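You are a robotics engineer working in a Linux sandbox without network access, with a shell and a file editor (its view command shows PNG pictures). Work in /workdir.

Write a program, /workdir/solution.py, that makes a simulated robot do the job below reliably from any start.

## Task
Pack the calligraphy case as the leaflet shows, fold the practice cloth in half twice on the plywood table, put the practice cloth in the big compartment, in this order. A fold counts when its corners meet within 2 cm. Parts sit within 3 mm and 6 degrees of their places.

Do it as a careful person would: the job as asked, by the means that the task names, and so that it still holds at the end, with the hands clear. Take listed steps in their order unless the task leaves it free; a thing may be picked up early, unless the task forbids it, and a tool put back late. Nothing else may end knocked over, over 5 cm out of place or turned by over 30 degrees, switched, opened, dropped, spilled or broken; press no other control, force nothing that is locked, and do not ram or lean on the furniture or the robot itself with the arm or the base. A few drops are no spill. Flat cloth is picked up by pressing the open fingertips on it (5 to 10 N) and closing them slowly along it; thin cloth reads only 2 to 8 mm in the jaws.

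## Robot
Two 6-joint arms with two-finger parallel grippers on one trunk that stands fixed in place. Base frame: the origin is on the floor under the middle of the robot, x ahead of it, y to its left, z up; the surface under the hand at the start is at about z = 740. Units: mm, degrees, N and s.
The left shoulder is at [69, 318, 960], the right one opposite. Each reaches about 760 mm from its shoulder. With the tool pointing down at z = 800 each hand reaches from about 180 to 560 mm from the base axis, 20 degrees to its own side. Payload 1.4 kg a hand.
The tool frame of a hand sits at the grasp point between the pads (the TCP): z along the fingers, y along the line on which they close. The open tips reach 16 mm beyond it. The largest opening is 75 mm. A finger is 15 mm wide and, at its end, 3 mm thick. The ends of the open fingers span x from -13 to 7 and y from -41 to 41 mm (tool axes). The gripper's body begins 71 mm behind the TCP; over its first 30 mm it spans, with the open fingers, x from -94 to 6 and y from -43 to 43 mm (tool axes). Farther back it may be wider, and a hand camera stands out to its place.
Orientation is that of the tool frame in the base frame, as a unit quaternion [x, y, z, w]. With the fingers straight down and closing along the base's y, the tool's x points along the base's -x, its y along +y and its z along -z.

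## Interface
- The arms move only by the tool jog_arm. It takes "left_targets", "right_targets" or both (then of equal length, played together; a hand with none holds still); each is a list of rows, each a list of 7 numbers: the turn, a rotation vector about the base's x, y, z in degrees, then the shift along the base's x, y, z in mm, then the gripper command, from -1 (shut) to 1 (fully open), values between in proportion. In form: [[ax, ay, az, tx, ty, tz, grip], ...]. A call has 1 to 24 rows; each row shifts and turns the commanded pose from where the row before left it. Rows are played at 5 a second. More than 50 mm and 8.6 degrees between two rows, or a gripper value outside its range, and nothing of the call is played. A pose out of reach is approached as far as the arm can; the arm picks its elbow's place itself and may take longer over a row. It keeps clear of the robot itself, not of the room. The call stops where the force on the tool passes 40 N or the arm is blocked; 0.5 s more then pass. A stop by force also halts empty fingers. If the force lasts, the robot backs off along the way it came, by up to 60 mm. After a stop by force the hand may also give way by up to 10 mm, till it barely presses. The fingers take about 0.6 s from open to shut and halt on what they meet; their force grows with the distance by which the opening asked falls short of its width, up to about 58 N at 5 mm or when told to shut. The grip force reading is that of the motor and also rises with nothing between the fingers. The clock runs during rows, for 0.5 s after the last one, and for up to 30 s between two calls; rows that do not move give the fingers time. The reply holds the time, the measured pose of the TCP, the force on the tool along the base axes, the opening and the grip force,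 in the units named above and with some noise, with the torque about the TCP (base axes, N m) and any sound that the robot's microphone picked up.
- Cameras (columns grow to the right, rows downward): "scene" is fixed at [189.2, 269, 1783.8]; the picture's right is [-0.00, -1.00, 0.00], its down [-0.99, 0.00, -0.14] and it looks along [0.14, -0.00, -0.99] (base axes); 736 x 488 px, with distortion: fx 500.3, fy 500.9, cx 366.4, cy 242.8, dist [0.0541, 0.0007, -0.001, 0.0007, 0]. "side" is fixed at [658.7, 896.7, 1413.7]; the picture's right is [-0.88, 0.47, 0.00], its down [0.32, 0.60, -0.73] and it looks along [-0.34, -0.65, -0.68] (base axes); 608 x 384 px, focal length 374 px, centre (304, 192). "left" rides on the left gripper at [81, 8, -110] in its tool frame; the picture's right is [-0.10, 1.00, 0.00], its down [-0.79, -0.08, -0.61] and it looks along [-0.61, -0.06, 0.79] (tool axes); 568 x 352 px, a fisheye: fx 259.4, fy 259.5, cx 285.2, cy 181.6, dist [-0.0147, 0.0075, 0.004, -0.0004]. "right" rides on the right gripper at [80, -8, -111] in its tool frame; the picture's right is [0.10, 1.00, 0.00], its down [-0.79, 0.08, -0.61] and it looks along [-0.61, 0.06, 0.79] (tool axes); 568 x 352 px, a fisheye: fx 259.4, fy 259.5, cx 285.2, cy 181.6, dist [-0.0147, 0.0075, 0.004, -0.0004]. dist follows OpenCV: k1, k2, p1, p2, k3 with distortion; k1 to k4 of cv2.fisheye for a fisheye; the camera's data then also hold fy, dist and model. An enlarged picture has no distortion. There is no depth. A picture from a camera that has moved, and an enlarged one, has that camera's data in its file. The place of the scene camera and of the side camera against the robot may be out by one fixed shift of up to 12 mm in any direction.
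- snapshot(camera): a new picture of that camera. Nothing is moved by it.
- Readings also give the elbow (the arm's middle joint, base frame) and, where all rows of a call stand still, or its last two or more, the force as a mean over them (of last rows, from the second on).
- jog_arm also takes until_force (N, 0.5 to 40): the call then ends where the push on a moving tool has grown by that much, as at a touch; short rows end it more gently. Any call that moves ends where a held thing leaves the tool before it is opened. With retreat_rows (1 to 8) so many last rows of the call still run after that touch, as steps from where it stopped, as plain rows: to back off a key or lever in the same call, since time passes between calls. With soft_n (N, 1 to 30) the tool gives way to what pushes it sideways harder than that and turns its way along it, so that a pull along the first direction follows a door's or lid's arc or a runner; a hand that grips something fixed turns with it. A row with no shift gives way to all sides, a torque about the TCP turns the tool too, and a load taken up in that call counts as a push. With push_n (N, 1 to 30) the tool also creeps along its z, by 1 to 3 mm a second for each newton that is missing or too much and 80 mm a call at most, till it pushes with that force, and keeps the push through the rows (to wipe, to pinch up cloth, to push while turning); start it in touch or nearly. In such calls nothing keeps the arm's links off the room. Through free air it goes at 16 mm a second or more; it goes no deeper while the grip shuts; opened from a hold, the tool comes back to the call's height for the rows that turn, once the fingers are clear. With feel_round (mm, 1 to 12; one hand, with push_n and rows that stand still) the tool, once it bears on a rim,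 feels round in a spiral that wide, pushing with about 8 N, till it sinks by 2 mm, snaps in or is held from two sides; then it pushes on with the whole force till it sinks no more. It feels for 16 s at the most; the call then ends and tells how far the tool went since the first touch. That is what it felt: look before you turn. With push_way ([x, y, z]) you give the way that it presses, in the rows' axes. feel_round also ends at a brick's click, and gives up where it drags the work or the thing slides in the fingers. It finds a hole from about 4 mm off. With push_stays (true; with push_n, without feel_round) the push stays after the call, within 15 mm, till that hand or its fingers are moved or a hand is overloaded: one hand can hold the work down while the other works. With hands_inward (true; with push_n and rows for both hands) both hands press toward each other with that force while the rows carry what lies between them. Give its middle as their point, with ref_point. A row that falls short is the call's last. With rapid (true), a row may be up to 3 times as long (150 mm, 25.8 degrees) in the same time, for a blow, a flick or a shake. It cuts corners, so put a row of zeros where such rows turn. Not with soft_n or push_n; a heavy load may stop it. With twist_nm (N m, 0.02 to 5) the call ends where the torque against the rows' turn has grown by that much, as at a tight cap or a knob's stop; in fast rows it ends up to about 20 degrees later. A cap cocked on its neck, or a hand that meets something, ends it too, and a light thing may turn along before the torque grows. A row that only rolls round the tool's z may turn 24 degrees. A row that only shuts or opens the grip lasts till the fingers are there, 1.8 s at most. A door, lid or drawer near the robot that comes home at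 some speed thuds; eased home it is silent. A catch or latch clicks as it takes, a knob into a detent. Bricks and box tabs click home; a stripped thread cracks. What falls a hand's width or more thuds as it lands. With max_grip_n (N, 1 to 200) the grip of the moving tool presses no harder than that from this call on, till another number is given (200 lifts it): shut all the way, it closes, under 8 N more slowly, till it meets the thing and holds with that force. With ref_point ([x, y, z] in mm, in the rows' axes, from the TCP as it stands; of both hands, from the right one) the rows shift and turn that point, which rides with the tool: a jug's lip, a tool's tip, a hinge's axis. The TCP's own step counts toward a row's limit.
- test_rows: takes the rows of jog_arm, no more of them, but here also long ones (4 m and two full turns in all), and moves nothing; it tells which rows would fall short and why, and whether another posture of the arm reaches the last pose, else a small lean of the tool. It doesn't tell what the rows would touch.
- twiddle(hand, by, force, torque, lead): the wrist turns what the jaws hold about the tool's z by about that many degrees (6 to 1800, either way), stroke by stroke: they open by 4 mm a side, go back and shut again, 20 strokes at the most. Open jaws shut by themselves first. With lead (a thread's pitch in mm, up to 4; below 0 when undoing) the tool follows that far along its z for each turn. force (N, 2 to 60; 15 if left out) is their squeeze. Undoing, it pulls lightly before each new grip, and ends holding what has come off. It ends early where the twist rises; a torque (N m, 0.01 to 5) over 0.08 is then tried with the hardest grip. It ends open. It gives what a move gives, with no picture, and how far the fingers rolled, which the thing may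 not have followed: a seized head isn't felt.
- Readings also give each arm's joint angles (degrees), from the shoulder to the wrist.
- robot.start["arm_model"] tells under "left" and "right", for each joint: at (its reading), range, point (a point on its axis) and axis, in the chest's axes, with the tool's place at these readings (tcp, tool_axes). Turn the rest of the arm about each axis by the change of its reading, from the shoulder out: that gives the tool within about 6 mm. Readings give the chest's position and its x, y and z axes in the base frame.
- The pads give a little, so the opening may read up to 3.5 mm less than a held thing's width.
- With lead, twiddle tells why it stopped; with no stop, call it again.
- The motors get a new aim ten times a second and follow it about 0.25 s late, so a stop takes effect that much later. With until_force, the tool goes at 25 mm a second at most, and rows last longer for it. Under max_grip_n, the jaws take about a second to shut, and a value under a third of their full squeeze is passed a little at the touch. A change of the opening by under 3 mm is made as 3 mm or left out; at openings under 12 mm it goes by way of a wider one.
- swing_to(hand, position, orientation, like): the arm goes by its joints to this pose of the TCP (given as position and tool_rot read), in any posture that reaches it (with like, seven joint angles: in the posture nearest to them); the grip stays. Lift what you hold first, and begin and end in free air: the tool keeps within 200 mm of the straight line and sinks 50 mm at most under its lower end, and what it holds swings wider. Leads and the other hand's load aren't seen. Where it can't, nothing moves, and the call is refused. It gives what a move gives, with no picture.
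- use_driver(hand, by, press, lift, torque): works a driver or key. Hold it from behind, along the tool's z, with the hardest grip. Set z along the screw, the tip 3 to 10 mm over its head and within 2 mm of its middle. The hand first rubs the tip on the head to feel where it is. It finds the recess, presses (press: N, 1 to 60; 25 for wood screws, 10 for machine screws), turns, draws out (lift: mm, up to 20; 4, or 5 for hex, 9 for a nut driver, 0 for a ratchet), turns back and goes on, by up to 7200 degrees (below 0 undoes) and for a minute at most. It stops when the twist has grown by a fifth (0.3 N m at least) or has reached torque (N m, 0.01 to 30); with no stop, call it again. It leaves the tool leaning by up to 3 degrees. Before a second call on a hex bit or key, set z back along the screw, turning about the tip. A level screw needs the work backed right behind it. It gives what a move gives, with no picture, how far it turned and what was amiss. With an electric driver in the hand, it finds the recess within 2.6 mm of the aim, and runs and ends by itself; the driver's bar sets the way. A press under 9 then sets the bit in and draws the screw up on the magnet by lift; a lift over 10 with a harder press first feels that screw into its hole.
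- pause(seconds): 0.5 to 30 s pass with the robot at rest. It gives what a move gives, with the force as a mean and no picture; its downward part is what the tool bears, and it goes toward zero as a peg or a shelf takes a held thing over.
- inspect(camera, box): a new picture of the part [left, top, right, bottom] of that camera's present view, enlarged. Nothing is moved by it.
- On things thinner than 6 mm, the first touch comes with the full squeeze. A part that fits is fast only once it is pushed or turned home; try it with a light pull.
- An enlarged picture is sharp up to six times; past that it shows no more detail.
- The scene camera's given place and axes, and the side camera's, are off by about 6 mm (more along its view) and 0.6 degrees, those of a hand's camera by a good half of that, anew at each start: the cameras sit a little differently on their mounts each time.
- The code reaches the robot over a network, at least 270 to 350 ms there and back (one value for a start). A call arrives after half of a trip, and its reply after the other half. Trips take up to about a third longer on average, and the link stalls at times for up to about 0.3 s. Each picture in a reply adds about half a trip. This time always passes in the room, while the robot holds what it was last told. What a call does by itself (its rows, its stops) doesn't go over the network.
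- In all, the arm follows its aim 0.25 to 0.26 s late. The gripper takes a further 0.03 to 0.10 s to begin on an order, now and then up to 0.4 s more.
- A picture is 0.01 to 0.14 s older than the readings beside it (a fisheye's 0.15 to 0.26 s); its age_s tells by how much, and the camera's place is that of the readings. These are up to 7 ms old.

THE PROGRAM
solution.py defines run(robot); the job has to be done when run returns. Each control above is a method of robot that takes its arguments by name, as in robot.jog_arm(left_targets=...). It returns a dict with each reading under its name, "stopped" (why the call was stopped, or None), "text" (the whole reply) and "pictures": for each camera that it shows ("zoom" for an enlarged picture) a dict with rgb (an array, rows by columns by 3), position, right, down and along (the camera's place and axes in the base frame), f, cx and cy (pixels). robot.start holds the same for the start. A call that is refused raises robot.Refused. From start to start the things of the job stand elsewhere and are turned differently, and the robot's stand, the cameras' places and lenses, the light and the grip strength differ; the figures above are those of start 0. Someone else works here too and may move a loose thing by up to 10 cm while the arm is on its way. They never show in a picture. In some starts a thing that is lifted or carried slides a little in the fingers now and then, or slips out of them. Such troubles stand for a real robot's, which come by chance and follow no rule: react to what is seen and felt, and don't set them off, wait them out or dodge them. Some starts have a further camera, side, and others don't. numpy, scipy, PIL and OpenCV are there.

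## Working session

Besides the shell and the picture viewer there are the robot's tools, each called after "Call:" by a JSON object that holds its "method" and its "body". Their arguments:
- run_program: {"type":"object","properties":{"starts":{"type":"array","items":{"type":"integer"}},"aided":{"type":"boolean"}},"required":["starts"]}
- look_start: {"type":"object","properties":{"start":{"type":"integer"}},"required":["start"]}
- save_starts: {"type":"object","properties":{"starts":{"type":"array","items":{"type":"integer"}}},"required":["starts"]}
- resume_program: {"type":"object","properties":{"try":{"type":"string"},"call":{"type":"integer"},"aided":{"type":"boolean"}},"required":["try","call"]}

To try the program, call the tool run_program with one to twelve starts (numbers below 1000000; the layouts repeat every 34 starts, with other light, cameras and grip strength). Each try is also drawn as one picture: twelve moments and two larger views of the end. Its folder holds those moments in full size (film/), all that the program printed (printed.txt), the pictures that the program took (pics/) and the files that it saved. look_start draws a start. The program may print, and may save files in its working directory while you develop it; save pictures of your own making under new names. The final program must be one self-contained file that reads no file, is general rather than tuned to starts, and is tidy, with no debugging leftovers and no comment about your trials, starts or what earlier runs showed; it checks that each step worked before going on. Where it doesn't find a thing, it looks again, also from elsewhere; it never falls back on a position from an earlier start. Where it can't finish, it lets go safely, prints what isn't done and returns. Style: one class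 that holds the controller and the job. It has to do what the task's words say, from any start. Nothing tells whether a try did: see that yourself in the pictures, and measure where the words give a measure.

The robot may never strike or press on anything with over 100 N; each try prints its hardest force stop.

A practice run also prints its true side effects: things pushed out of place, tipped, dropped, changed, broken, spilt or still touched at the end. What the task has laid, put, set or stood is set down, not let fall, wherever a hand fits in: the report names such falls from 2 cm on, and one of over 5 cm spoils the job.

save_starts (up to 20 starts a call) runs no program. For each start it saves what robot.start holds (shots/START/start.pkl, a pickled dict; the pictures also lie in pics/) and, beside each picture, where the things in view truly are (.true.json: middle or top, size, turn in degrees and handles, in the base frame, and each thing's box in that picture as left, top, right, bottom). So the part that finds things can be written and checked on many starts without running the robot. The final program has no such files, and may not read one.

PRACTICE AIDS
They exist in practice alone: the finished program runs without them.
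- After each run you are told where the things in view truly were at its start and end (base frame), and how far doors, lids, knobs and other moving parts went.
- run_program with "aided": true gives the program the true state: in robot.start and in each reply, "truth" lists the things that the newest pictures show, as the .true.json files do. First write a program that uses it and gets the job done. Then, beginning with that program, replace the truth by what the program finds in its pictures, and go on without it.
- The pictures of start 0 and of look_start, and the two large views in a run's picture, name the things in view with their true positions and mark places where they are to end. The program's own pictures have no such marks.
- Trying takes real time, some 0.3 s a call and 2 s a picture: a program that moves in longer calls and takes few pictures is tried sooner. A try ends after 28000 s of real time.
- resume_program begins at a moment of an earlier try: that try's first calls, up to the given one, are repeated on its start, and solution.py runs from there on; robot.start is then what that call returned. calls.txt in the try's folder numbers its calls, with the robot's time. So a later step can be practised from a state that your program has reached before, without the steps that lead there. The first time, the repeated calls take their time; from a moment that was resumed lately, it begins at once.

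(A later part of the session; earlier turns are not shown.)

```bash
cd /workdir; cat src/60_parts.py
```

```text
    # -------------------------------------------------------------------------------- planning moves

    def seats(self, part):
        """Every pose in which the part would be packed."""
        base = self.case.pose if part.base is None else squared(part.base.pose, UP)
        packed = [other for other in self.parts if other.packed and other.name == part.name]
        spins = turn(Z, np.arange(0, 360, 360 / (part.symmetry or 12)))
        return np.array([base @ seat @ spin for seat in part.seats for spin in spins
                         if all(norm(origin(base @ seat) - origin(o.pose)) > 20
                                for o in packed if o is not part)])

    def misfit(self, part, pose):
        """The seat nearest to a pose, how far the pose is beside it at most, and how far above."""
        seats = self.seats(part)
        if not part.symmetry:
            seats = seats[:1] @ turn(Z, heading((inverse(seats[0]) @ pose)[:3, 0]))
        points = part.shape.points[part.shape.points[:, 2] < 12 - part.height / 2 + 0.1]
        off = apply(pose, points) - apply(seats, points)
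        k = norm(off).max(1).argmin()
        return Record(seat=seats[k], beside=norm(off[k, :, :2]).max(), above=off[k, :, 2].max())

    def stops(self, part, field):
        """Free, level places where the part can be set down on its way, and what each costs."""
        floors = [(self.case.pose @ shift(COMPARTMENT + (x, y, 0)), 0)
                  for x in (-65, 0, 65) for y in (-35, 0, 40)]
        if len(part.stances) > 1:
            floors += [(self.board.pose @ shift((x, y, BOARD_TOP)), 5)
                       for x, y in ((-110, -60), (-20, -60), (70, -60), (110, 40))]
        poses, costs = [], []
        for floor, cost in floors:
            for number, stance in enumerate(part.stances):
                depth = apply(stance, part.shape.points)[:, 2].min()
                for yaw in range(0, 360, 30):
                    poses.append(floor @ turn(Z, yaw) @ lift(-depth) @ stance)
                    costs.append(cost + 5 * number)
        poses = np.array(poses)
        free = headroom(widened(field, 8), apply(poses, part.skin[::3])).min(1) > -1
        return poses[free], np.array(costs, float)[free]

    def strain(self, hand, T, spans, field):
        """What it costs to open or close the fingers at tool poses; infinite where it cannot be."""
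        tilt = angle_between(T[..., :3, 2], -UP)
        spans = np.broadcast_to(np.ceil(spans), tilt.shape)
        margin, room, cramped = np.full((3, *tilt.shape), -1.0)
        near = (tilt < 66) & (spans < 67)
        margin[near] = np.minimum(self.reach_margin(hand, T[near]),
                                  self.reach_margin(hand, lift(14) @ T[near]))
        for span in np.unique(spans[margin > 2]):
            points, keep_off = hand_points(span, 10)
            chosen = np.argwhere((margin > 2) & (spans == span))
            for chunk in np.array_split(chosen, 1 + len(chosen) // 2000):
                index = tuple(chunk.T)
                placed = apply(T[index], points)
                room[index] = (headroom(field, placed) - keep_off).min(1)
                cramped[index] = np.maximum(0, 195 - placed[..., 0].min(1))
        cost = 0.1 + (tilt / 12) ** 2 + np.maximum(0, 10 - margin) + 2 * np.maximum(0, 2 - room)
        return np.where(room > 0, cost + cramped / 2, np.inf)

    def ways_askew(self, part, hand, onward, field):
        """A few ways to take a part that no square grasp suits, with their costs."""
        ways = []
        for grasp, cost in zip(part.grasps, onward):
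            T = part.pose @ grasp.pose
            if np.isfinite(cost) and T[2, 2] < -0.5 and abs(T[2, 1]) < 0.5:
                poses, costs = askew(part, grasp)
                costs = costs + cost + self.strain(hand, poses, grasp.width, field)
                ways += [(c, pose, grasp) for c, pose in zip(costs, poses) if np.isfinite(c)]
        found = []
        for cost, pose, grasp in sorted(ways, key=lambda way: way[0]):
            entry = straddled(part, grasp, pose)
            if entry and np.isfinite(self.strain(hand, part.pose @ entry.pose[None], entry.span, field)):
                found.append(Record(cost=cost, hand=hand, grasp=grasp, entry=entry))
            if len(found) == 30:
                break
        return found

    def plan(self, part):
        """The first grasp on the cheapest way to the part's seat, by way of stops; None without one."""
        part.pose, field = in_stance(part), self.obstacles(part)
        stops, tolls = self.stops(part, field)
        seats = lift(part.drop) @ self.seats(part)
        poses = np.concatenate([stops, seats, part.pose[None]])
        holds, spans, prices = (np.array([getattr(grasp, key) for grasp in part.grasps])
                                for key in ('pose', 'span', 'cost'))
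        strains = {hand: self.strain(hand, poses[:, None] @ holds, spans, field) + prices
                   for hand in SIDE}
        strains['left'][len(stops):-1] = np.inf
        strains['right'][len(stops):-1] *= np.where(prices < 10, 4, np.inf)
        to_go = np.r_[np.full(len(stops), np.inf), np.zeros(len(seats))]
        for _ in range(4):
            onward = {hand: (strain[:-1] + to_go[:, None]).min(0) for hand, strain in strains.items()}
            totals = np.array([strains[hand] + onward[hand] for hand in SIDE])
            to_go[:len(stops)] = totals[:, :len(stops)].min((0, 2)) + tolls + 25
        ways = [Record(cost=cost, hand=hand, grasp=grasp, entry=grasp)
                for hand, costs in zip(SIDE, totals[:, -1])
                for grasp, cost in zip(part.grasps, costs) if np.isfinite(cost)]
        if len(ways) < 3:
            for hand in SIDE:
                ways += self.ways_askew(part, hand, onward[hand] + prices + 10, field)
        for way in sorted(ways, key=lambda way: way.cost + 12 * part.missed.count((way.hand, id(way.grasp))))[:25]:
            T = part.pose @ way.entry.pose
            if self.allowed(way.hand, T, self.approach(way.hand, part, T)):
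                return Record(**vars(way), source=part.pose, to_go=to_go, stops=len(stops),
                              places=inverse(self.case.pose) @ poses[:-1])
        return None

    def destination(self, part, plan):
        """The best place for the part as the hand now holds it, and whether that is its seat."""
        places, field = self.case.pose @ plan.places, self.obstacles(part)
        for hold, slack in ((inverse(self.arms[plan.hand].hold), 1.5), (plan.grasp.pose, 0)):
            costs = self.strain(plan.hand, lift(slack) @ places @ hold, plan.grasp.width, field)
            costs[plan.stops:] *= np.inf if plan.hand == 'left' or plan.grasp.cost >= 10 else 4
            costs += np.minimum(plan.to_go, 1000)
            for k in np.argsort(costs)[:np.isfinite(costs).sum()]:
                if self.allowed(plan.hand, places[k] @ hold):
                    return places[k], k >= plan.stops
        return plan.source, False

    def drags(self, part):
        """Shifts along the table that would bring a part to a freer place, the best first."""
        field, ground = self.obstacles(part), height_field([*self.bodies(part), self.leaflet, self.trunk])
        feet = apply(part.pose, part.skin) * (1, 1, 0)
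        feet[:, 2] = 1 + min(-headroom(ground, feet).min(), TABLE + BOARD_TOP)
        holds, spans = (np.array([getattr(grasp, key) for grasp in part.grasps]) for key in ('pose', 'span'))
        found = []
        for length, bearing in zip(*grid((45, 70, 95), range(0, 360, 20))):
            step = apply(turn(Z, bearing), (length, 0, 0))
            if headroom(ground, feet + np.linspace(0.2, 1, 9)[:, None, None] * step).min() > 0:
                goal = settled(part, shift(step) @ squared(part.pose, UP), field)
                cost = min(self.strain(hand, goal @ holds, spans + 6, field).min() for hand in SIDE)
                found.append((min(cost, 99) + length / 30 + norm(origin(goal - self.board.pose)) / 15, step))
        return [step for _, step in sorted(found, key=lambda pair: pair[0])]

    def plan_rake(self, part):
        """A hand and the tool poses with which its shut fingertips drag the part to a freer place."""
        field, (points, keep_off) = self.obstacles(part), hand_points(0)
        level = squared(part.pose, UP)
        top = origin(part.pose) + (apply(level, part.shape.points)[:, 2].max() - level[2, 3]) * UP
        bearing, tilt, spin = grid(range(0, 360, 20), range(0, 56, 6), range(0, 360, 30))
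        tools = turn(Z, bearing) @ turn(Y, -tilt) @ turn(Z, spin) @ DOWN @ lift(-16)
        for step in self.drags(part)[:12]:
            ways, options = shift(top + np.outer((0, 0.5, 1), step))[:, None] @ tools, []
            room = (headroom(field, apply(ways, points)) - keep_off).min((0, 2))
            for hand in SIDE:
                margin = np.minimum(self.reach_margin(hand, ways).min(0), self.reach_margin(hand, lift(15) @ ways[0]))
                cost = (tilt / 12) ** 2 + np.maximum(0, 8 - margin) + np.maximum(0, 8 - room)
                cost += np.maximum(0, 195 - apply(ways[0], points)[..., 0].min(1)) / 2
                options += [(cost[k], hand, ways[:, k]) for k in np.flatnonzero((margin > 2) & (room > 2))]
            for _, hand, way in sorted(options, key=lambda option: option[0])[:30:3]:
                if self.allowed(hand, *way[::-1]):
                    return hand, way
        raise RuntimeError(f'no hand can reach the {part.name} where it lies')

    def opening(self, T, width, field):
        """The widest gap, of a few, with which the fingers fit round the part at this tool pose."""
        for extra in (24, 18, 14):
            points, keep_off = hand_points(width, extra + 2)
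            if width + extra <= 75 and (headroom(field, apply(lift(1.5) @ T, points)) > keep_off).all():
                return width + extra
        return min(width + 10, 75)

    # -------------------------------------------------------------------------------- handling parts

    def take_turn(self, hand):
        self.park('left' if hand == 'right' else 'right', 20)

    def approach(self, hand, part, T):
        """The pose above a grasp from which the fingers go down round the part."""
        above = shift(headroom_needed(part, T) * unit(UP - T[2, 1] * T[:3, 1])) @ T
        return above if self.reach_margin(hand, above) > 1 else lift(14) @ T

    def run_up(self, hand, T, above):
        """A pose about at one above another, from which every joint has some way to go."""
        errors = self.arms[hand].errors
        links, start = true_links(hand, np.array([T, above]), errors)
        way = np.nan_to_num(start - links)
        way = np.where(way < 0, -1, 1) * np.maximum(np.abs(way), (0.6, 0.6, 0.6, 0.8, 0.8, 1.0))
        return true_pose(hand, links + way, errors)

    def measure_hold(self, hand, view, resting=False):
        """Fit the pose of the held part in the hand. False if it is not seen there.

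        A brush's pitch hardly shows, and does not count: it pivots level as it is laid down.
        """
        arm = self.arms[hand]
        part, tool = arm.held, self.tool(hand)
        others, expected, fits = self.bodies(part), tool @ arm.hold, []
        pitches, loose = (0,) if part.drop or part.shape.polished else (0, 12, -12), 0.02 if part.drop else 1
        for spread, slips in ((0.5, [(0, 0)]), (4, grid(pitches, (0, 1)))):
            for pitch, slide in np.reshape(slips, (2, -1)).T:
                part.pose = tool @ turn(Y, pitch) @ arm.hold
                doubt = doubt_about(part.pose, tool, [0.7, 3 * spread * loose, 0.7, spread, 0.4, spread])
                if resting:
                    floor = doubt_about(part.pose, shift(origin(part.pose)), [99, 99, 99, 99, 99, 0.4])
                    spreads = [1, (2 + spread) * loose, 1.5, 1 + spread, 0.6, 1 + spread]
                    doubt = doubt_about(part.pose, tool, spreads)
                    doubt = np.linalg.inv(np.linalg.inv(doubt) + np.linalg.inv(floor))
                if slide:
                    steps = project(view, origin(part.pose) + np.array([tool[:3, 0], 0 * UP]))
                    way = steps[0] - steps[1]
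                    slid = best_slide(view, [part], 24, others, 4) @ way / (way @ way)
                    part.pose = shift(slid * tool[:3, 0]) @ part.pose
                reaches = [9, 6, 4, 3, 2] if spread > 1 else [5, 3, 2]
                fit = align([view], [part], [unknown(part, doubt, expected)], reaches, others, 3)
                fits.append(Record(edges=fit.share[0] - 0.06 * len(fits[:1]), pose=part.pose))
            if fits[0].edges > 0.8:
                break
        best = max(fits, key=lambda fit: fit.edges)
        part.pose = best.pose if best.edges > 0.4 else expected
        arm.hold = inverse(tool) @ part.pose
        return best.edges > 0.4

    def holds(self, hand, width):
        return width - 5 < self.arms[hand].gap < width + 4

    def pick(self, part, plan):
        """Take up a part. False if it was not as planned, and the hand is empty."""
        hand, grasp, entry = plan.hand, plan.grasp, plan.entry
        arm, field = self.arms[hand], self.obstacles(part)
        self.take_turn(hand)
        if not self.travel(hand, self.raised(hand, part.pose @ entry.pose, HOVER), max(entry.span + 14, 45)):
            part.missed.append((hand, id(grasp)))
            return False
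        self.inspect_part(hand, part)
        if part.pose is None:
            return False
        part.pose = nearest_twin(part, plan.source)
        T, change = part.pose @ entry.pose, untwist(inverse(plan.source) @ part.pose)
        if (norm(change[:3]) > 12 or norm(change[3:]) > 10
                or np.isinf(self.strain(hand, lift(0.7) @ T[None], entry.span, field))):
            return False
        gap, above = self.opening(T, entry.span, field), self.approach(hand, part, T)
        for _ in range(3):
            self.move({hand: [self.run_up(hand, above, lift(10) @ above), above]}, 6,
                      {hand: gap / 37.5 - 1}, learn=True)
            if norm(origin(self.tool(hand) - above)[:2]) < (gap - entry.span) / 6:
                break
        self.move({hand: T}, 6)
        if self.tool(hand)[2, 3] > T[2, 3] + 1.2:
            self.move({hand: T}, 6)
        if norm(origin(self.tool(hand) - T)) < 5:
            self.set_gap(hand, grasp.width - 1, 3 if entry is grasp else 8)
            self.set_gap(hand, 0, 2)
        rolled = part.shape.polished and (arm.gap > 16.6) != (grasp.width > 17)
        if rolled or not self.holds(hand, grasp.width):
            if self.holds(hand, grasp.width):
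                part.pose = part.pose @ turn(X, 90)
            else:
                part.missed.append((hand, id(grasp)))
            self.release(hand, gap)
            self.inspect_part(hand, part)
            return False
        hold = inverse(self.tool(hand)) @ part.pose
        hold = squared(hold, np.array([0.0, 1, 0]), hold[:3, :3] @ grasp.pose[:3, 1])
        arm.held, arm.hold = part, shift((0, -apply(hold, origin(grasp.pose))[1], 0)) @ hold
        self.measure_hold(hand, self.look(hand), resting=entry is grasp)
        return True

    def release(self, hand, gap):
        """Open the fingers to a gap and lift the hand clear."""
        arm = self.arms[hand]
        if arm.held:
            arm.held.pose = self.tool(hand) @ arm.hold
        arm.grip, arm.held = max(arm.grip, (arm.gap - 4) / 37.5 - 1), None
        arm.leads = (arm.leads + LEADS) / 2
        self.set_gap(hand, gap, 4)
        here = self.tool(hand)
        self.move({hand: [self.raised(hand, here, height) for height in (12, HOVER + 10)]}, 10)

    def set_down(self, hand, T):
        """Lower the held part onto a floor, with the tool at this pose."""
        for _ in range(2):
            if not self.move({hand: [self.run_up(hand, lift(7) @ T, lift(17) @ T), lift(7) @ T]}, 7, learn=True):
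                return
            if norm(origin(self.tool(hand) - T) - 7 * UP) < 3:
                break
        for depth in (1.5, 3, 5):
            if not self.move({hand: lift(-depth) @ T}, 3) or self.tool(hand)[2, 3] < T[2, 3] + 1:
                return

    def aim(self, hand, part, seat):
        """The turns of shoulder and wrist that put the held part on its pocket's rim, centred.

        Also gives how many mm a degree of each joint moves the part.
        """
        arm = self.arms[hand]
        links = self.links(hand) + np.vstack([np.zeros(6), 0.1 * np.eye(6)])
        poses = inverse(seat) @ true_pose(hand, links, arm.errors) @ arm.hold
        foot = part.height / 2 * UP
        miss = np.c_[apply(poses, -foot) + foot - part.depth * UP,
                     part.radius * poses[:, 1, 0] if part.symmetry else links[:, 5] - links[0, 5]]
        slope, turns, used = (miss[1:] - miss[0]) / 0.1, np.zeros(6), [1, 3, 4, 5]
        turns[used] = np.linalg.solve(slope[used].T, -miss[0])
        return turns, norm(slope)

    def insert(self, hand, part):
        """Line the held part up over its seat and lower it in. False if it did not go in.

        The joints stick and slip, so the fewer move, the better the aim: the wrist alone lines
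        the part up, and the shoulder alone takes it past the rim.
        """
        arm, shoulder_only = self.arms[hand], np.eye(6)[1]
        for _ in range(5):
            seat = self.misfit(part, part.pose).seat
            T = lift(part.depth) @ seat @ inverse(arm.hold)
            if self.reach_margin(hand, T) < 1:
                return False
            links = true_links(hand, T, arm.errors)
            per_mm = shoulder_only * np.degrees(1 / levers(hand, links, origin(arm.hold))[1])
            T = true_pose(hand, links + 6.5 * per_mm, arm.errors)
            path = [self.run_up(hand, T, lift(10) @ T), T]
            for nudge in range(9):
                if not self.move({hand: path}, 5, learn=True):
                    return False
                view = self.look(hand)
                if not view.placed or not self.measure_hold(hand, view):
                    return False
                turns, reach = self.aim(hand, part, seat)
                wrong = np.abs(turns) * reach > (0.8 if part.drop else 0.4) + 0.04 * nudge
                lost = abs(turns[1] / per_mm[1] + 6.5) > 6
                wrong[1] = False
                if lost or not wrong.any():
                    break
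                end = self.links(hand) + turns * wrong
                start = end - np.sign(turns) * wrong * np.maximum(np.abs(turns), 0.6)
                path = true_pose(hand, np.array([start, end]), arm.errors)
            if lost or np.abs(turns * reach)[3:].max() > 1.6:
                continue
            past_rim = true_pose(hand, self.links(hand) + turns * shoulder_only - 2.5 * per_mm, arm.errors)
            if not self.move({hand: [past_rim, lift(part.drop - 2) @ seat @ inverse(arm.hold)]}, 3):
                return False
            self.measure_hold(hand, self.look(hand))
            fit = self.misfit(part, part.pose)
            if fit.above < part.drop + 2.5 and fit.beside < 2.4:
                return True
        return False

    def carry(self, part, plan):
        """Bring the held part to its seat or to a stop on the way, and let go of it there."""
        hand, arm, width = plan.hand, self.arms[plan.hand], plan.grasp.width
        self.move({hand: [self.raised(hand, self.tool(hand), height) for height in (8, HOVER)]}, 8)
        for _ in range(4):
            if not self.holds(hand, width):
                break
            place, final = self.destination(part, plan)
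            hover = self.raised(hand, place @ inverse(arm.hold), HOVER - 10 + final * part.depth)
            if not self.travel(hand, hover):
                continue
            view = self.look(hand)
            if not view.placed:
                self.survey()
                continue
            self.measure_hold(hand, view)
            if self.reach_margin(hand, place @ inverse(arm.hold)) < 1:
                continue
            if not final:
                self.set_down(hand, place @ inverse(arm.hold))
            elif not self.insert(hand, part):
                plan.to_go[plan.stops:] += 40
                self.move({hand: self.raised(hand, self.tool(hand), 20)}, 8)
                continue
            if self.holds(hand, width):
                self.release(hand, self.opening(self.tool(hand), width, self.obstacles(part)))
                part.pose = self.misfit(part, part.pose).seat if final else part.pose
                self.inspect_part(hand, part)
                return
        if self.holds(hand, width):
            raise RuntimeError(f'the {part.name} could not be set down')
        self.release(hand, 75)
        part.pose = None

    def rake(self, part):
        """Press the shut fingertips on a part that is hard to take, and drag it to a freer place."""
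        hand, way = self.plan_rake(part)
        self.take_turn(hand)
        self.travel(hand, self.raised(hand, way[0], HOVER), 0)
        before = origin(part.pose)
        self.inspect_part(hand, part)
        if part.pose is None or norm(origin(part.pose) - before) > 10:
            return
        way = shift(origin(part.pose) - before) @ way
        self.move({hand: [lift(15) @ way[0], lift(8) @ way[0]]}, 8)
        self.move({hand: way[0]}, 3, press=7)
        self.move({hand: way[1:]}, 8, press=7)
        self.move({hand: [self.raised(hand, self.tool(hand), height) for height in (18, HOVER + 15)]}, 8)
        part.pose, part.missed = shift(origin(way[-1] - way[0])) @ part.pose, []
        self.inspect_part(hand, part)

    def pack(self, part):
        for _ in range(16):
            if part.pose is None:
                self.seek(part)
            fit = self.misfit(part, part.pose)
            part.packed = fit.beside < 2.8 and fit.above < min(3.5, 0.55 * part.depth)
            if part.packed:
                return
            plan = self.plan(part)
            if plan is None or len(part.missed) > 2:
                self.rake(part)
            elif self.pick(part, plan):
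                part.missed = []
                self.carry(part, plan)
        raise RuntimeError(f'the {part.name} would not go into its place')
```

```bash
cd /workdir; cat src/38_cloth_model.py src/70_cloth.py
```

```text
# ------------------------------------------------------------------------------------------- cloth

CLOTH = np.array([343.0, 274.0])
PINCH_GAP, SPAN = 50.0, 220.0
SCOOP_GAP, SCOOP_ROLL = 32.0, 46.0


def fingertips(yaw, tilt):
    """The tool pose that has the lower edge of the fingertips at the origin."""
    T = hand_pose(np.zeros(3), yaw, tilt)
    return lift(5.6 * np.abs(T[..., 2, 0])) @ T @ lift(-16)


def clearance(left, right):
    """The room between the arms for each pair of tool poses, with balls standing for the links."""
    balls = []
    for hand, T in zip(SIDE, (left, right)):
        top, elbow, bend, wrist = map(origin, chain(hand, backward(hand, T))[1:5])
        arm = np.stack([top, (top + elbow) / 2, elbow, (elbow + bend) / 2, bend, wrist], -2)
        tool = apply(T, [(0, 0, 0), (-22, 0, -38), (-58, 0, -90), (-25, 0, -90), (81, 0, -110)])
        balls.append(np.concatenate([arm, tool], -2))
    radii = np.array([70, 70, 84, 66, 80, 76, 20, 34, 50, 50, 44])
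    return (norm(balls[0][:, None, :, None] - balls[1][:, None]) - radii[:, None] - radii).min((2, 3))


def skimming(T, gap, height):
    """The tool pose moved up or down so that its open fingertips are that high over the table."""
    tips = apply(T, np.c_[(*grid((-5.9, 5.3), (-gap / 2 - 3, gap / 2 + 3)), np.full(4, 16.0))])
    return lift(TABLE + height - tips[:, 2].min()) @ T


def scooping(crease, depth, roll, gap):
    """The frame between the fingertips when the lower one is that far under a crease.

    Here and below a crease runs along its frame's y, with the flaps toward x.
    """
    return crease @ shift((depth, 0, 0)) @ turn(Y, -roll) @ shift((gap / 2, 0, 0))


def laying(spine):
    """Frames of the hanging cloth's middle as it is dragged down flat.

    The flaps touch down in a nearly level sweep: a flap that is lowered onto its edge curls under.
    """
    out, up = (250, 250, 195, 160, 95, 42, 25, 0), (176, 166, 150, 128, 75, 24, 8, 5)
    return spine @ shift(np.c_[out, np.zeros(8), up]) @ turn(Y, -40)


def hoisting(start, end):
    """Frames of the cloth's middle as it is pinched, lifted till it hangs free and brought to a frame."""
    top, steps = lift(186) @ start, np.linspace(0, 1, 5)[:-1]
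    across = shift(np.outer(steps, origin(end - top))) @ top @ [twist(k * untwist(inverse(top) @ end) * (1, 1, 1, 0, 0, 0)) for k in steps]
    return np.array([start, lift(25) @ start, lift(75) @ start, *across])


def turning_over(spine, peak=46, slack=10, back=10, more=15):
    """Frames of the left fingertips as they lay their end of the spine on the other end."""
    angle = np.r_[np.arange(10, 180, 20), 180]
    late, arch = (angle / 180) ** 2, np.sin(np.radians(angle))
    return (spine @ shift(np.c_[-back * late, -more * late, 9 + 0 * late]) @ turn(Y, -SCOOP_ROLL - (peak - SCOOP_ROLL) * arch)
            @ turn(Z, -angle) @ shift(np.outer(SPAN / 2 - slack * arch, (0, 1, 0))))


def towing(crease, case, depth=12, roll=SCOOP_ROLL, gap=SCOOP_GAP):
    """Frames of the fingertips that take a crease and draw it over the wall into the compartment."""
    end, hold = case @ shift((0, 42, 5)) @ turn(Z, 90), scooping(crease, depth, roll, gap)
    far, aside, _ = origin(inverse(end) @ hold)
    out = np.r_[far - 12, np.linspace(far - 45, 100, 4), 55, 22, 7, 0]
    up = np.r_[46, np.full(4, 70), 62, 36, 18, 9]
    left = np.clip((out - 100) / (far - 112), 0, 1)
    way = (end @ shift(np.c_[out, aside * left, up]) @ turn(Z, heading((inverse(end) @ crease)[:3, X]) * left)
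           @ turn(Y, -np.interp(out, (7, 22), (32, roll))))
    return np.array([hold, lift(15) @ hold, *way])


def cloth_outline(view, centre, table, blanked):
    """The points round the largest patch of the cloth's colour near a place."""
    low = centre[:2] - 280
    tint = tints(plan_view(view, low, low + 560, TABLE + 4, 1.0)) - view.white
    red, blue, bright = np.moveaxis(cv2.GaussianBlur(tint, (3, 3), 0), -1, 0)
    mask = np.uint8((red < 0.3) & (np.abs(blue - 0.07) < 0.17) & (bright > -1))
    mask *= cover(np.zeros_like(mask), table - low, 1)
    for body in blanked:
        cover(mask, shadow(view, apply(body.pose, body.shape.points), TABLE + 4) - low, 0)
    for operation in (cv2.MORPH_CLOSE, cv2.MORPH_OPEN):
        mask = cv2.morphologyEx(mask, operation, np.ones((7, 7)))
    outlines, _ = cv2.findContours(mask, cv2.RETR_EXTERNAL, cv2.CHAIN_APPROX_NONE)
    return np.float32(low + max(outlines, key=cv2.contourArea, default=np.zeros((1, 1, 2)))[:, 0, ::-1])


def cloth_shape(points, yaw):
    """The rectangle round an outline, turned about by yaw, and the outline's corners.

    The corners are indexed by their side along the rectangle's x, then y, the lower first.
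    """
    middle, _, angle = cv2.minAreaRect(points)
    frame = shift((*middle, TABLE + 1)) @ turn(Z, yaw + (angle - yaw + 45) % 90 - 45)
    points = np.c_[points, np.full(len(points), TABLE + 1)]
    flat = apply(inverse(frame), points)[:, :2]
    corners = points[[[(flat @ (x, y)).argmax() for y in (-1, 1)] for x in (-1, 1)]]
    return Record(frame=frame, size=np.ptp(flat, axis=0), corners=corners, points=points,
                  area=cv2.contourArea(np.float32(flat)))


def near_side(cloth, frame, ys):
    """The points of an outline that are lowest along a frame's x, at these places along its y."""
    flat = apply(inverse(frame), cloth.points)
    return apply(frame, [(flat[np.abs(flat[:, 1] - y) < 10, 0].min(), y, 0) for y in ys])


def crease_between(right, left):
    return shift((right + left) / 2) @ turn(Z, heading(left - right) - 90)


def cloth_tints(view, frame, xs, ys):
    """The tints on a grid in a frame's plane; NaN where the camera does not see it."""
    points = apply(frame, np.stack(np.broadcast_arrays(xs[:, None], ys, 0.0), -1))
    uv = project(view, points)
    seen = in_picture(view, uv)
    for body in riders(view):
        seen &= ~hidden(body, origin(eye_pose(view)), points.reshape(-1, 3)).reshape(seen.shape)
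    return np.where(seen[..., None], tints(sample(view.picture['rgb'], uv)) - view.white, np.nan)


def mean_seen(values, axis):
    return np.nansum(values, axis) / np.where(np.isnan(values).all(axis), np.nan, np.isfinite(values).sum(axis))


def red_lines(profile):
    """How much redder than its surroundings each place is, in a profile with steps of 0.5 mm."""
    seen, red = np.isfinite(profile) * 1.0, np.nan_to_num(profile)
    near, wide = (gaussian_filter1d(red, s) / (gaussian_filter1d(seen, s) + 1e-6) for s in (2.5, 10))
    return (near - wide) * (gaussian_filter1d(seen, 4) > 0.9)


def print_offset(view, frame, lines, gathers=(0,)):
    """Where along a frame's x the middle of the cloth is, by the red lines at these distances from it.

    The frame's y points into the cloth. A pinch has drawn the lines in by one of the gathers.
    """
    xs = np.arange(-200, 200, 0.5)
    red = red_lines(mean_seen(cloth_tints(view, frame, xs, np.arange(8, 40, 2.0))[..., 0], 1))
    offset, gather = grid(np.arange(-26, 26, 0.5), gathers)
    score = sum(np.interp(offset + side * (line - gather), xs, red) / (1 + line / 80)
                for line in lines for side in (1, -1))
    return Record(offset=offset[score.argmax()], gather=gather[score.argmax()], score=score.max())



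    # ------------------------------------------------------------------------- planning the cloth

    def keep_out(self):
        return np.maximum(self.obstacles(), widened(height_field([self.trunk]), 12))

    def postures(self, hand, tips, spin, field, last, gap):
        """The best tool poses that have the fingertips at a frame, with their costs and angles.

        Where the hand takes hold, open by gap, it has no last angles and does not roll.
        """
        tilt, roll = grid(np.arange(-45, 46, 5), [0] if last is None else np.arange(-60, 61, 5))
        T = tips @ turn(Y, roll) @ fingertips(spin, tilt)
        margin = np.minimum(self.reach_margin(hand, T), self.reach_margin(hand, lift(12) @ T))
        cost = (tilt / (10 if last is None else 20)) ** 2 + (roll / 12) ** 2 + np.maximum(0, 9 - margin)
        if last is not None:
            cost += ((tilt - last[0]) / 12) ** 2 + ((roll - last[1]) / 20) ** 2
        best = np.flatnonzero(margin > 2.5)
        best = best[cost[best].argsort()[:80]]
        points, keep_off = hand_points(0, gap + 8 if last is None else 26)
        room = (headroom(field, apply(T[best], points)) - keep_off)[:, points[:, 2] < -12].min(1, initial=99)
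        cost, best = (cost[best] + np.maximum(0, 6 - room))[room > 0], best[room > 0]
        return Record(poses=T[best], costs=cost, angles=np.c_[tilt, roll][best])

    def solo(self, hand, frames, field, spins=(90, -90), angles=None):
        """The cheapest way for a hand to hold a crease through its frames; without angles, to scoop it first."""
        best = Record(cost=np.inf)
        for spin in spins:
            plan, last = Record(cost=0, hand=hand, frames=frames, path=[]), angles
            for frame in frames:
                options = self.postures(hand, frame, spin, field, last, SCOOP_GAP)
                plan.cost += options.costs.min(initial=np.inf)
                if plan.cost >= best.cost:
                    break
                last = options.angles[options.costs.argmin()]
                plan.path.append(options.poses[options.costs.argmin()])
            best = min(best, plan, key=lambda plan: plan.cost)
        return best

    def duet(self, frames, field):
        """The cheapest way for both hands to pinch a crease and hold it through its frames."""
        best = Record(cost=np.inf)
        for spins in ((90, 90), (90, -90)):
            plan, last = Record(cost=0, frames=frames, paths={hand: [] for hand in SIDE}), [None, None]
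            for frame in frames:
                left, right = both = [
                    self.postures(hand, frame @ shift((0, SIDE[hand] * SPAN / 2, 0)), spin, field, angles, PINCH_GAP)
                    for hand, spin, angles in zip(SIDE, spins, last)]
                room = clearance(left.poses, right.poses)
                costs = np.where(room > 8, left.costs[:, None] + right.costs + np.maximum(0, 35 - room) / 2, np.inf)
                plan.cost += costs.min(initial=np.inf)
                if plan.cost >= best.cost:
                    break
                chosen = np.unravel_index(costs.argmin(), costs.shape)
                last = [options.angles[k] for options, k in zip(both, chosen)]
                for hand, options, k in zip(SIDE, both, chosen):
                    plan.paths[hand].append(options.poses[k])
            best = min(best, plan, key=lambda plan: plan.cost)
        return best

    def lies_free(self, spine, field):
        """Whether the once folded cloth would lie on bare table with its spine there."""
        points = apply(spine, np.c_[(*grid(np.linspace(-10, 185, 16), np.linspace(-150, 150, 20)), np.full(320, 3.0))])
        table = np.float32(self.table)
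        return (headroom(field, points).min() > 0
                and all(cv2.pointPolygonTest(table, tuple(point[:2]), False) > 0 for point in points))

    def plan_folds(self, cloth):
        """Choose the place for the folds, and the hands' ways through both of them."""
        hold, field, case = crease_between(*cloth.corners.mean(0)), self.keep_out(), self.case.pose
        options = []
        for x, y in zip(*grid(np.arange(250, 440, 20), (345, 365, 385))):
            spine = shift((x, case[Y, 3] + y, TABLE + 1))
            if self.lies_free(spine @ shift((-15, 0, 0)), field):
                frames = np.array([*hoisting(hold, laying(spine)[0]), *laying(spine)])
                flip = self.solo('left', turning_over(spine, *self.variant), field, [90], (0, 0))
                hems = apply(laying(spine)[0], [(0, -140, 0), (0, 140, 0)]) + (35, 0, -165)
                cost = (2 * flip.cost + ((x + 70 - case[X, 3]) / 40) ** 2 + (385 - y) / 20
                        + np.maximum(0, -headroom(field, hems)).max() / 4)
                options.append(Record(cost=cost + self.duet(frames[[0, -8, -1]], field).cost,
                                      flip=flip, spine=spine, frames=frames))
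        for option in sorted(options, key=lambda option: option.cost):
            plan = self.duet(option.frames, field)
            if np.isfinite(plan.cost + option.cost):
                plan.flip, plan.spine = option.flip.path, option.spine
                return plan
        raise RuntimeError('the arms cannot both reach the cloth')

    # --------------------------------------------------------------------------- handling the cloth

    def find_cloth(self, near, yaw=0):
        """Measure the cloth from above, with the arms out of the way."""
        for hand in SIDE:
            self.park(hand, 50)
        inside = near[1] < apply(self.case.pose, (0, 188, 0))[1]
        blanked = [self.leaflet, *self.bodies(self.case if inside else None)]
        return cloth_shape(cloth_outline(self.scene_view(near, 700), near, self.table, blanked), yaw)

    def apart(self, poses, height):
        """The hands' poses that much higher, and as much farther from each other."""
        away = unit((origin(poses['left'] - poses['right'])) * (1, 1, 0))
        return {hand: self.raised(hand, shift(SIDE[hand] * height / 2 * away) @ T, height)
                for hand, T in poses.items()}

    def rise(self, height, pace=6):
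        self.move({hand: lift(height) @ self.tool(hand) for hand in SIDE}, pace)

    def pressing(self, hand, count, force=10):
        """Commands, one a row, that bring a hand at rest to press down with its fingertips."""
        arm = self.arms[hand]
        lever, lead = levers(hand, arm.q, 16 * UP), backward(hand, arm.command) - arm.q
        wanted = (np.where(lever > 0, *LEADS) * np.minimum(np.abs(lever) / 60, 1)
                  - np.degrees(force * lever / 1000 / STIFFNESS))
        rows = np.arange(count)
        leads = lead + np.outer(np.minimum((rows + 1) / 3, 1), wanted - lead)
        return lift(0.3 * (rows % 2)) @ forward(hand, arm.q + leads)

    def rub(self, gap):
        """Bring the fingers of both hands slowly to a gap while their tips press down."""
        gaps = {hand: arm.gap for hand, arm in self.arms.items()}
        done = np.r_[0, 0, 0, np.linspace(0, 1, 2 + int(max(abs(now - gap) for now in gaps.values()) / 6))]
        self.send({hand: self.pressing(hand, len(done)) for hand in SIDE},
                  {hand: np.clip((now + (gap - now) * done) / 37.5 - 1, -1, 1) for hand, now in gaps.items()})

    def set_gaps(self, gap, rows):
        """Open or shut both hands over so many rows, with the arms at rest."""
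        for _ in range(3):
            if self.send({hand: np.repeat(arm.command[None], rows + 1, 0) for hand, arm in self.arms.items()},
                         {hand: np.interp(np.arange(rows + 1), (-1, rows - 1), (arm.grip, gap / 37.5 - 1))
                          for hand, arm in self.arms.items()}):
                return

    def print_under(self, hand, crease, lines, gathers=(0,)):
        """How the cloth's middle lies to a hand's fingertips, with the step that would lead there."""
        view, tool = self.hand_view(hand), self.tool(hand)
        tip = apply(tool, 16 * UP) - 5.6 * abs(tool[2, 0]) * UP
        frame = shift(tip - origin(crease)) @ crease @ turn(Z, 90 + 90 * SIDE[hand])
        found = print_offset(view, frame, lines, gathers)
        found.step = shift(found.offset * frame[:3, X])
        return found

    def straddle(self, crease, poses):
        """Press both hands' open fingertips down about the cloth's middle line, and give their poses."""
        for attempt in range(4):
            self.move({hand: [lift(14) @ T, lift(8) @ T] for hand, T in poses.items()}, 6)
            self.move(poses, 4)
            self.send({hand: self.pressing(hand, 4) for hand in SIDE})
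            found = {hand: self.print_under(hand, crease, (0, 79)) for hand in SIDE}
            if max(abs(middle.offset) for middle in found.values()) <= 2.5 or attempt == 3:
                return poses
            self.rise(10)
            poses = {hand: found[hand].step @ T for hand, T in poses.items()}

    def pinch(self, plan):
        """Pinch up an even pleat along the cloth's middle with both hands. False if that fails.

        The fingers stop pressing before they shut, or the pleat would snap through and draw in cloth.
        """
        crease, poses = plan.frames[0], {hand: path[0] for hand, path in plan.paths.items()}
        for hand, T in self.apart(poses, 80).items():
            self.travel(hand, T, PINCH_GAP)
            self.look(hand)
        self.move({hand: [self.raised(hand, T, 40), lift(20) @ T] for hand, T in poses.items()}, 10, learn=True)
        for attempt in range(3):
            poses = self.straddle(crease, poses)
            self.rub(21)
            self.rise(1.5, 4)
            self.set_gaps(0, 1)
            pleats = [self.print_under(hand, crease, (79, 158), np.arange(10, 50)) for hand in SIDE]
            if all(abs(pleat.offset) < 5 and 18 < pleat.gather < 29 for pleat in pleats) and attempt >= self.forced:
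                self.move({hand: [lift(2) @ self.tool(hand), lift(25) @ poses[hand]] for hand in SIDE}, 8)
                return True
            self.set_gaps(21, 2)
            self.rub(75)
            self.rise(12)
            self.set_gaps(PINCH_GAP, 2)
        return False

    def let_go(self, hands):
        """Open the fingers and draw them back from the cloth."""
        self.move({hand: lift(5) @ self.tool(hand) for hand in hands}, 6)
        for hand in hands:
            self.set_gap(hand, 20, 3)
        back = {hand: lift(6) @ self.tool(hand) @ lift(-28) for hand in hands}
        clear = self.apart(back, 70) if len(hands) > 1 else {hand: self.raised(hand, T, 70) for hand, T in back.items()}
        self.move({hand: [back[hand], clear[hand]] for hand in hands}, 12)

    def scoop(self, plan, gap=SCOOP_GAP, rows=2, skim=-0.5):
        """Take a crease by its faces, one finger under it and one over it."""
        hand, way = plan.hand, unit(plan.frames[0][:3, X] * (1, 1, 0))
        T = skimming(plan.path[0], gap, skim)
        over, high, low, near, close = (shift(up * UP - back * way) @ T
                                        for back, up in ((40, 0), (36, 25), (30, 12), (26, 5), (16, 1)))
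        self.travel(hand, self.raised(hand, over, 70), gap)
        self.look(hand)
        self.move({hand: [high, low, near]}, 10, learn=True)
        self.move({hand: [close, T]}, 5)
        self.set_gap(hand, 0, rows)
        return self.arms[hand].gap

    def fold(self, cloth):
        plan = self.plan_folds(cloth)
        self.pinch(plan)
        self.move({hand: path[2:-7] for hand, path in plan.paths.items()}, 18)
        self.note(self.robot.pause(seconds=1.5))
        self.move({hand: path[-7:] for hand, path in plan.paths.items()}, 8)
        self.let_go(['right'])
        self.park('right', 30)
        self.flip(plan)
        self.move({'left': plan.flip[-1]}, 5)
        self.let_go(['left'])
        return self.find_cloth(apply(plan.spine, (70, -70, 0)))

    def turn_round(self, quarter, angle, goal):
        """Press the left fingertips on the folded cloth, turn it by an angle and slide it to a place."""
        steps = np.linspace(0, 1, 13)
        middle = origin(quarter.frame)
        places = shift(middle + np.outer(np.minimum(2 * steps, 1), goal - middle) + 3 * UP)
        paths = [places @ turn(Z, spin + angle * steps) @ fingertips(0, 0) for spin in self.spins]
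        path = max(paths, key=lambda path: min(self.reach_margin('left', path).min(), 8))
        self.travel('left', self.raised('left', path[0], 60), 75)
        self.look('left')
        self.move({'left': [lift(25) @ path[0], lift(8) @ path[0]]}, 10)
        self.move({'left': path[0]}, 3, press=self.force)
        self.move({'left': path[1:]}, self.pace, press=self.force)
        self.move({'left': [lift(height) @ self.tool('left') for height in (10, 50)]}, 10)
        return self.find_cloth(goal)

    def stow(self, quarter):
        crease = crease_between(*near_side(quarter, quarter.frame @ turn(Z, 90), (-40, 40)))
        plan = self.solo('right', towing(crease, self.case.pose), self.keep_out())
        self.scoop(plan)
        self.move({'right': [lift(2) @ self.tool('right'), *plan.path[1:]]}, 8)
        self.let_go(['right'])
        return self.find_cloth(apply(self.case.pose, (0, 95, 0)))
```

```bash
cd /workdir; cat dev/trace_.py dev/lab24.py dev/lab25.py; cat dev/lg.sh dev/l.py dev/ed.py
```

```text
"""dev only: logging of the part handling"""
from rig import *
import rig
def tru(name):
    t=STATE.truth if isinstance(STATE.truth,list) else STATE.truth.get('things',[]) if STATE.truth else []
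    key={'beige brush':'beige writing brush','brown brush':'brown writing brush','paperweight':'brass paperweight','paste pot':'seal paste pot','ink stone':'ink stone','pot cover':'paste pot cover','stone cover':'ink stone cover','seal':'stone seal','ink bottle':'black ink bottle'}.get(name)
    return [(x['centre'],x['yaw'],x['tilt']) for x in t if x['name']==key]
def pose(T): return 'None' if T is None else f'{origin(T).round(1)} yaw {heading(T[:3,0]):.1f} lean {angle_between(T[:3,2],UP):.1f}'
def save(view,bodies,tag,others=(),scale=2):
    os.makedirs('ov',exist_ok=True); cv2.imwrite(f'ov/{STATE.n:04d}_{tag}.jpg',draw(view,[b for b in bodies if b.pose is not None],scale,others),[cv2.IMWRITE_JPEG_QUALITY,88])
def rec(r,part,view,spot,reach,field,others,expected=None):
    log('recognise',part.name,f'merit {r.merit:.2f}',[(round(float(f.edges),2),round(float(f.colour),2)) for f in r.fits[:5]],pose(r.pose),'moved',None if expected is None else (origin(r.pose)-origin(expected)).round(1),'true',tru(part.name))
    if expected is not None: save(view,[part],'rec',others)
after(M,'recognise',rec)
def planned(r,s,part): 
    if r is None: return log('PLAN none',part.name)
    T=part.pose@r.entry.pose; log('PLAN',part.name,r.hand,'grasp',origin(r.grasp.pose).round(1),'cost',r.grasp.cost,round(r.cost),'' if r.entry is r.grasp else 'ASKEW %s'%untwist(inverse(r.grasp.pose)@r.entry.pose).round(),'tool',origin(T).round(),'tilt',round(angle_between(T[:3,2],-UP)),'q',true_links(r.hand,T,s.arms[r.hand].errors).round())
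after(Job,'plan',planned)
after(Job,'destination',lambda r,s,part,plan:log('dest',pose(inverse(s.case.pose)@r[0]),r[1]))
after(Job,'pick',lambda r,s,part,plan:log('PICK',part.name,r,'gap',s.arms[plan.hand].gap))
def pre_hold(s,hand,view,resting=False): return s.arms[hand].hold,time.process_time()
def held(r,p,s,hand,view,resting=False):
    arm=s.arms[hand]; part=arm.held; d=untwist(arm.hold@inverse(p[0])); d[3:]=origin(arm.hold)-origin(p[0])
    txt=''
    if hand=='right' and not resting:
        f=s.misfit(part,part.pose); txt=f'beside {f.beside:.2f} above {f.above:.1f} off {untwist(inverse(f.seat)@part.pose)}'
    log('hold',hand,r,LAST.fit.count,LAST.fit.share,'change',d,txt,'cpu',round(time.process_time()-p[1],2),'true',tru(part.name),'est',pose(part.pose)); save(view,[part,s.case,s.board],'hold',s.bodies(part))
after(Job,'measure_hold',held,pre_hold)
after(Job,'insert',lambda r,s,hand,part:log('INSERT',part.name,r))
def packed(r,s,part):
    f=s.misfit(part,part.pose); log('PACKED',part.name,f'beside {f.beside:.2f} above {f.above:.2f}')
after(Job,'pack',packed)
after(Job,'set_gap',lambda r,s,hand,gap,*a,**k:log('gap',hand,gap,'->',s.arms[hand].gap))
after(Job,'survey',lambda r,s:log('SURVEY',[(p.name,None if p.pose is None else origin(p.pose).round().tolist()) for p in s.parts if not p.packed]))
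def guarded(robot,fn):
    robot=Recorder(robot); job=STATE.job=Job(robot)
    try: fn(job)
    except Exception as e:
        log(traceback.format_exc()); print('FAILED',repr(e)[:200],'at call',STATE.n)
after(Job,'aim',lambda r,s,hand,part,seat:log('aim mm',(r[0]*r[1])[[1,3,4,5]]))
def checkpoint(job,tag):
    d={k:v for k,v in vars(job).items() if k!='robot'}; pickle.dump((d,job.robot.start),open(f'ck_{STATE.n}_{tag}.pkl','wb'))
def restore(job,f):
    d,start=pickle.load(open(f,'rb')); new=make_parts()
    for p,o in zip(new,d['parts']): p.pose,p.packed=o.pose,o.packed
    for k,shape in (('case',CASE),('board',BOARD),('rails',RAILS),('leaflet',LEAFLET),('trunk',TRUNK)): d[k].shape=shape
    d['parts']=new; vars(job).update(d); job.robot.start=start
after(Job,'plan_rake',lambda r,s,part:log('RAKE',part.name,r[0],origin(r[1][0]).round(),origin(r[1][-1]).round(),'tilt',round(angle_between(r[1][0][:3,2],-UP))))
from cl import *
def pin(r,s,plan): s.E=plan.frames[-1]; log('##','f1 pinch',r,' '.join(m.split('(')[0] for m in STATE.meas if 'g0(' not in m),s.gaps()); said()
after(Job,'pinch',pin)
class L24(CL):
    forced=0; force=5; pace=24; spins=(-90,-75,-105,-120,-60,-135)
    def state(s,c,tag):
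        log('##',tag,s.diff(),'size',c_(c.size),'at',c_(origin(c.frame)[:2]),'%.0f'%heading(c.frame[:3,0])); s.shot(tag,origin(c.frame),420)
    def let_go(s,hands):
        if hands==['right'] and s.tag=='f1': log('## f1',s.diff()); s.tag='f2'
        Job.let_go(s,hands)
    def note(s,r):
        Job.note(s,r)
        if s.tag=='f1' and s.arms['left'].grip<-.9 and 'mean' in r['text'] and s.tool('left')[2,3]>890 and not getattr(s,'hung',0):
            s.hung=1; H=s.corners(); log('## hang',c_(H[:,2]-TABLE),s.diff(H))
        return r
def folded(j):
    j.setup()
    q=j.fold(j.find_cloth(origin(j.case.pose)+(16,359,0))); j.state(q,'f2'); j.tag='rot'
    goal=origin(q.frame).copy(); goal[1]=j.case.pose[1,3]+395; j.E=j.E@turn(Z,180)
    q=j.turn_round(q,180,goal); j.state(q,'rot'); j.tag='in'; checkpoint(j,'turned'); return q
def probe(j,q,side,depth,roll,gap,rows,skim,go=False):
    crease=crease_between(*near_side(q,q.frame@turn(Z,90),(side-40,side+40))); p=j.solo('right',towing(crease,j.case.pose@shift((-side,0,0)),depth,roll,gap),j.keep_out())
    if not np.isfinite(p.cost): log('## no plan',roll,gap); return q
    g=j.scoop(p,gap,rows,skim); T=j.tool('right'); j.shot('shut',cam='right')
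    if go and g<5.5:
        j.move({'right':[lift(2)@T,*p.path[1:]]},8); j.let_go(['right']); e=j.find_cloth(apply(j.case.pose,(0,95,0))); log('## tow',side,depth,roll,gap,rows,skim,'gap',g); j.state(e,'in'); return None
    j.set_gap('right',gap,3); back=shift(-30*crease[:3,0])@lift(3)@T; j.move({'right':[back,j.raised('right',back,70)]},10)
    q=j.find_cloth(origin(q.frame)); log('## probe',side,depth,roll,gap,rows,skim,'gap',g,j.diff()); return q
from lab24 import *
class L25(L24):
    def flip(s,plan):
        S=plan.spine; log('## spine',c_(origin(S)[:2]),s.variant)
        for k,T in enumerate(plan.flip[:-1]):
            if k<3: continue
            s.move({'left':plan.flip[:4] if k==3 else T},12); C=apply(inverse(S),s.corners()); s.shot('flip',origin(S)+(90,-20,0),400)
            log('##  ',10+20*k,c_(apply(inverse(S)@s.tool('left'),16*UP)),c_(C[[0,3]]))
#!/bin/bash
for d in $(ls -d /workdir/runs/$1_start* | sort -t t -k3 -n); do echo "== ${d##*start}"; grep '##' $d/log.txt | sed 's/^[^#]*## //' | grep -v "${2:-^steep \[\|^f1 pinch\|^f1 hang}" | sed 's/np.int64//g' | cut -c1-150; done
import sys,re,glob
d=sorted(glob.glob(f'/workdir/runs/{sys.argv[1]}*'))[0]; a,b=int(sys.argv[2]),int(sys.argv[3]); pat=sys.argv[4] if len(sys.argv)>4 else '.'; w=int(sys.argv[5]) if len(sys.argv)>5 else 200
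for l in open(d+'/log.txt'):
    m=re.match(r'\[ *(\d+)',l)
    if m and a<=int(m[1])<=b and re.search(pat,l):
        l=re.sub(r'np.float64\(([^)]*)\)',r'\1',l.rstrip()); l=re.sub(r'\[ +','[',l); l=re.sub(r' +',' ',l); l=re.sub(r'\.0?(?=[ ,\])])','',l); print(l[:w])
def sub(f,a,b):
    f='/workdir/src/'+f; s=open(f).read(); assert s.count(a)==1,(f,a,s.count(a)); open(f,'w').write(s.replace(a,b))
def between(f,a,b,new):
    """replace from the start of a up to the start of b"""
    f='/workdir/src/'+f; s=open(f).read(); assert s.count(a)==1,(f,a,s.count(a)); i=s.index(a); j=s.index(b,i+1) if b else len(s); open(f,'w').write(s[:i]+new+s[j:])
```

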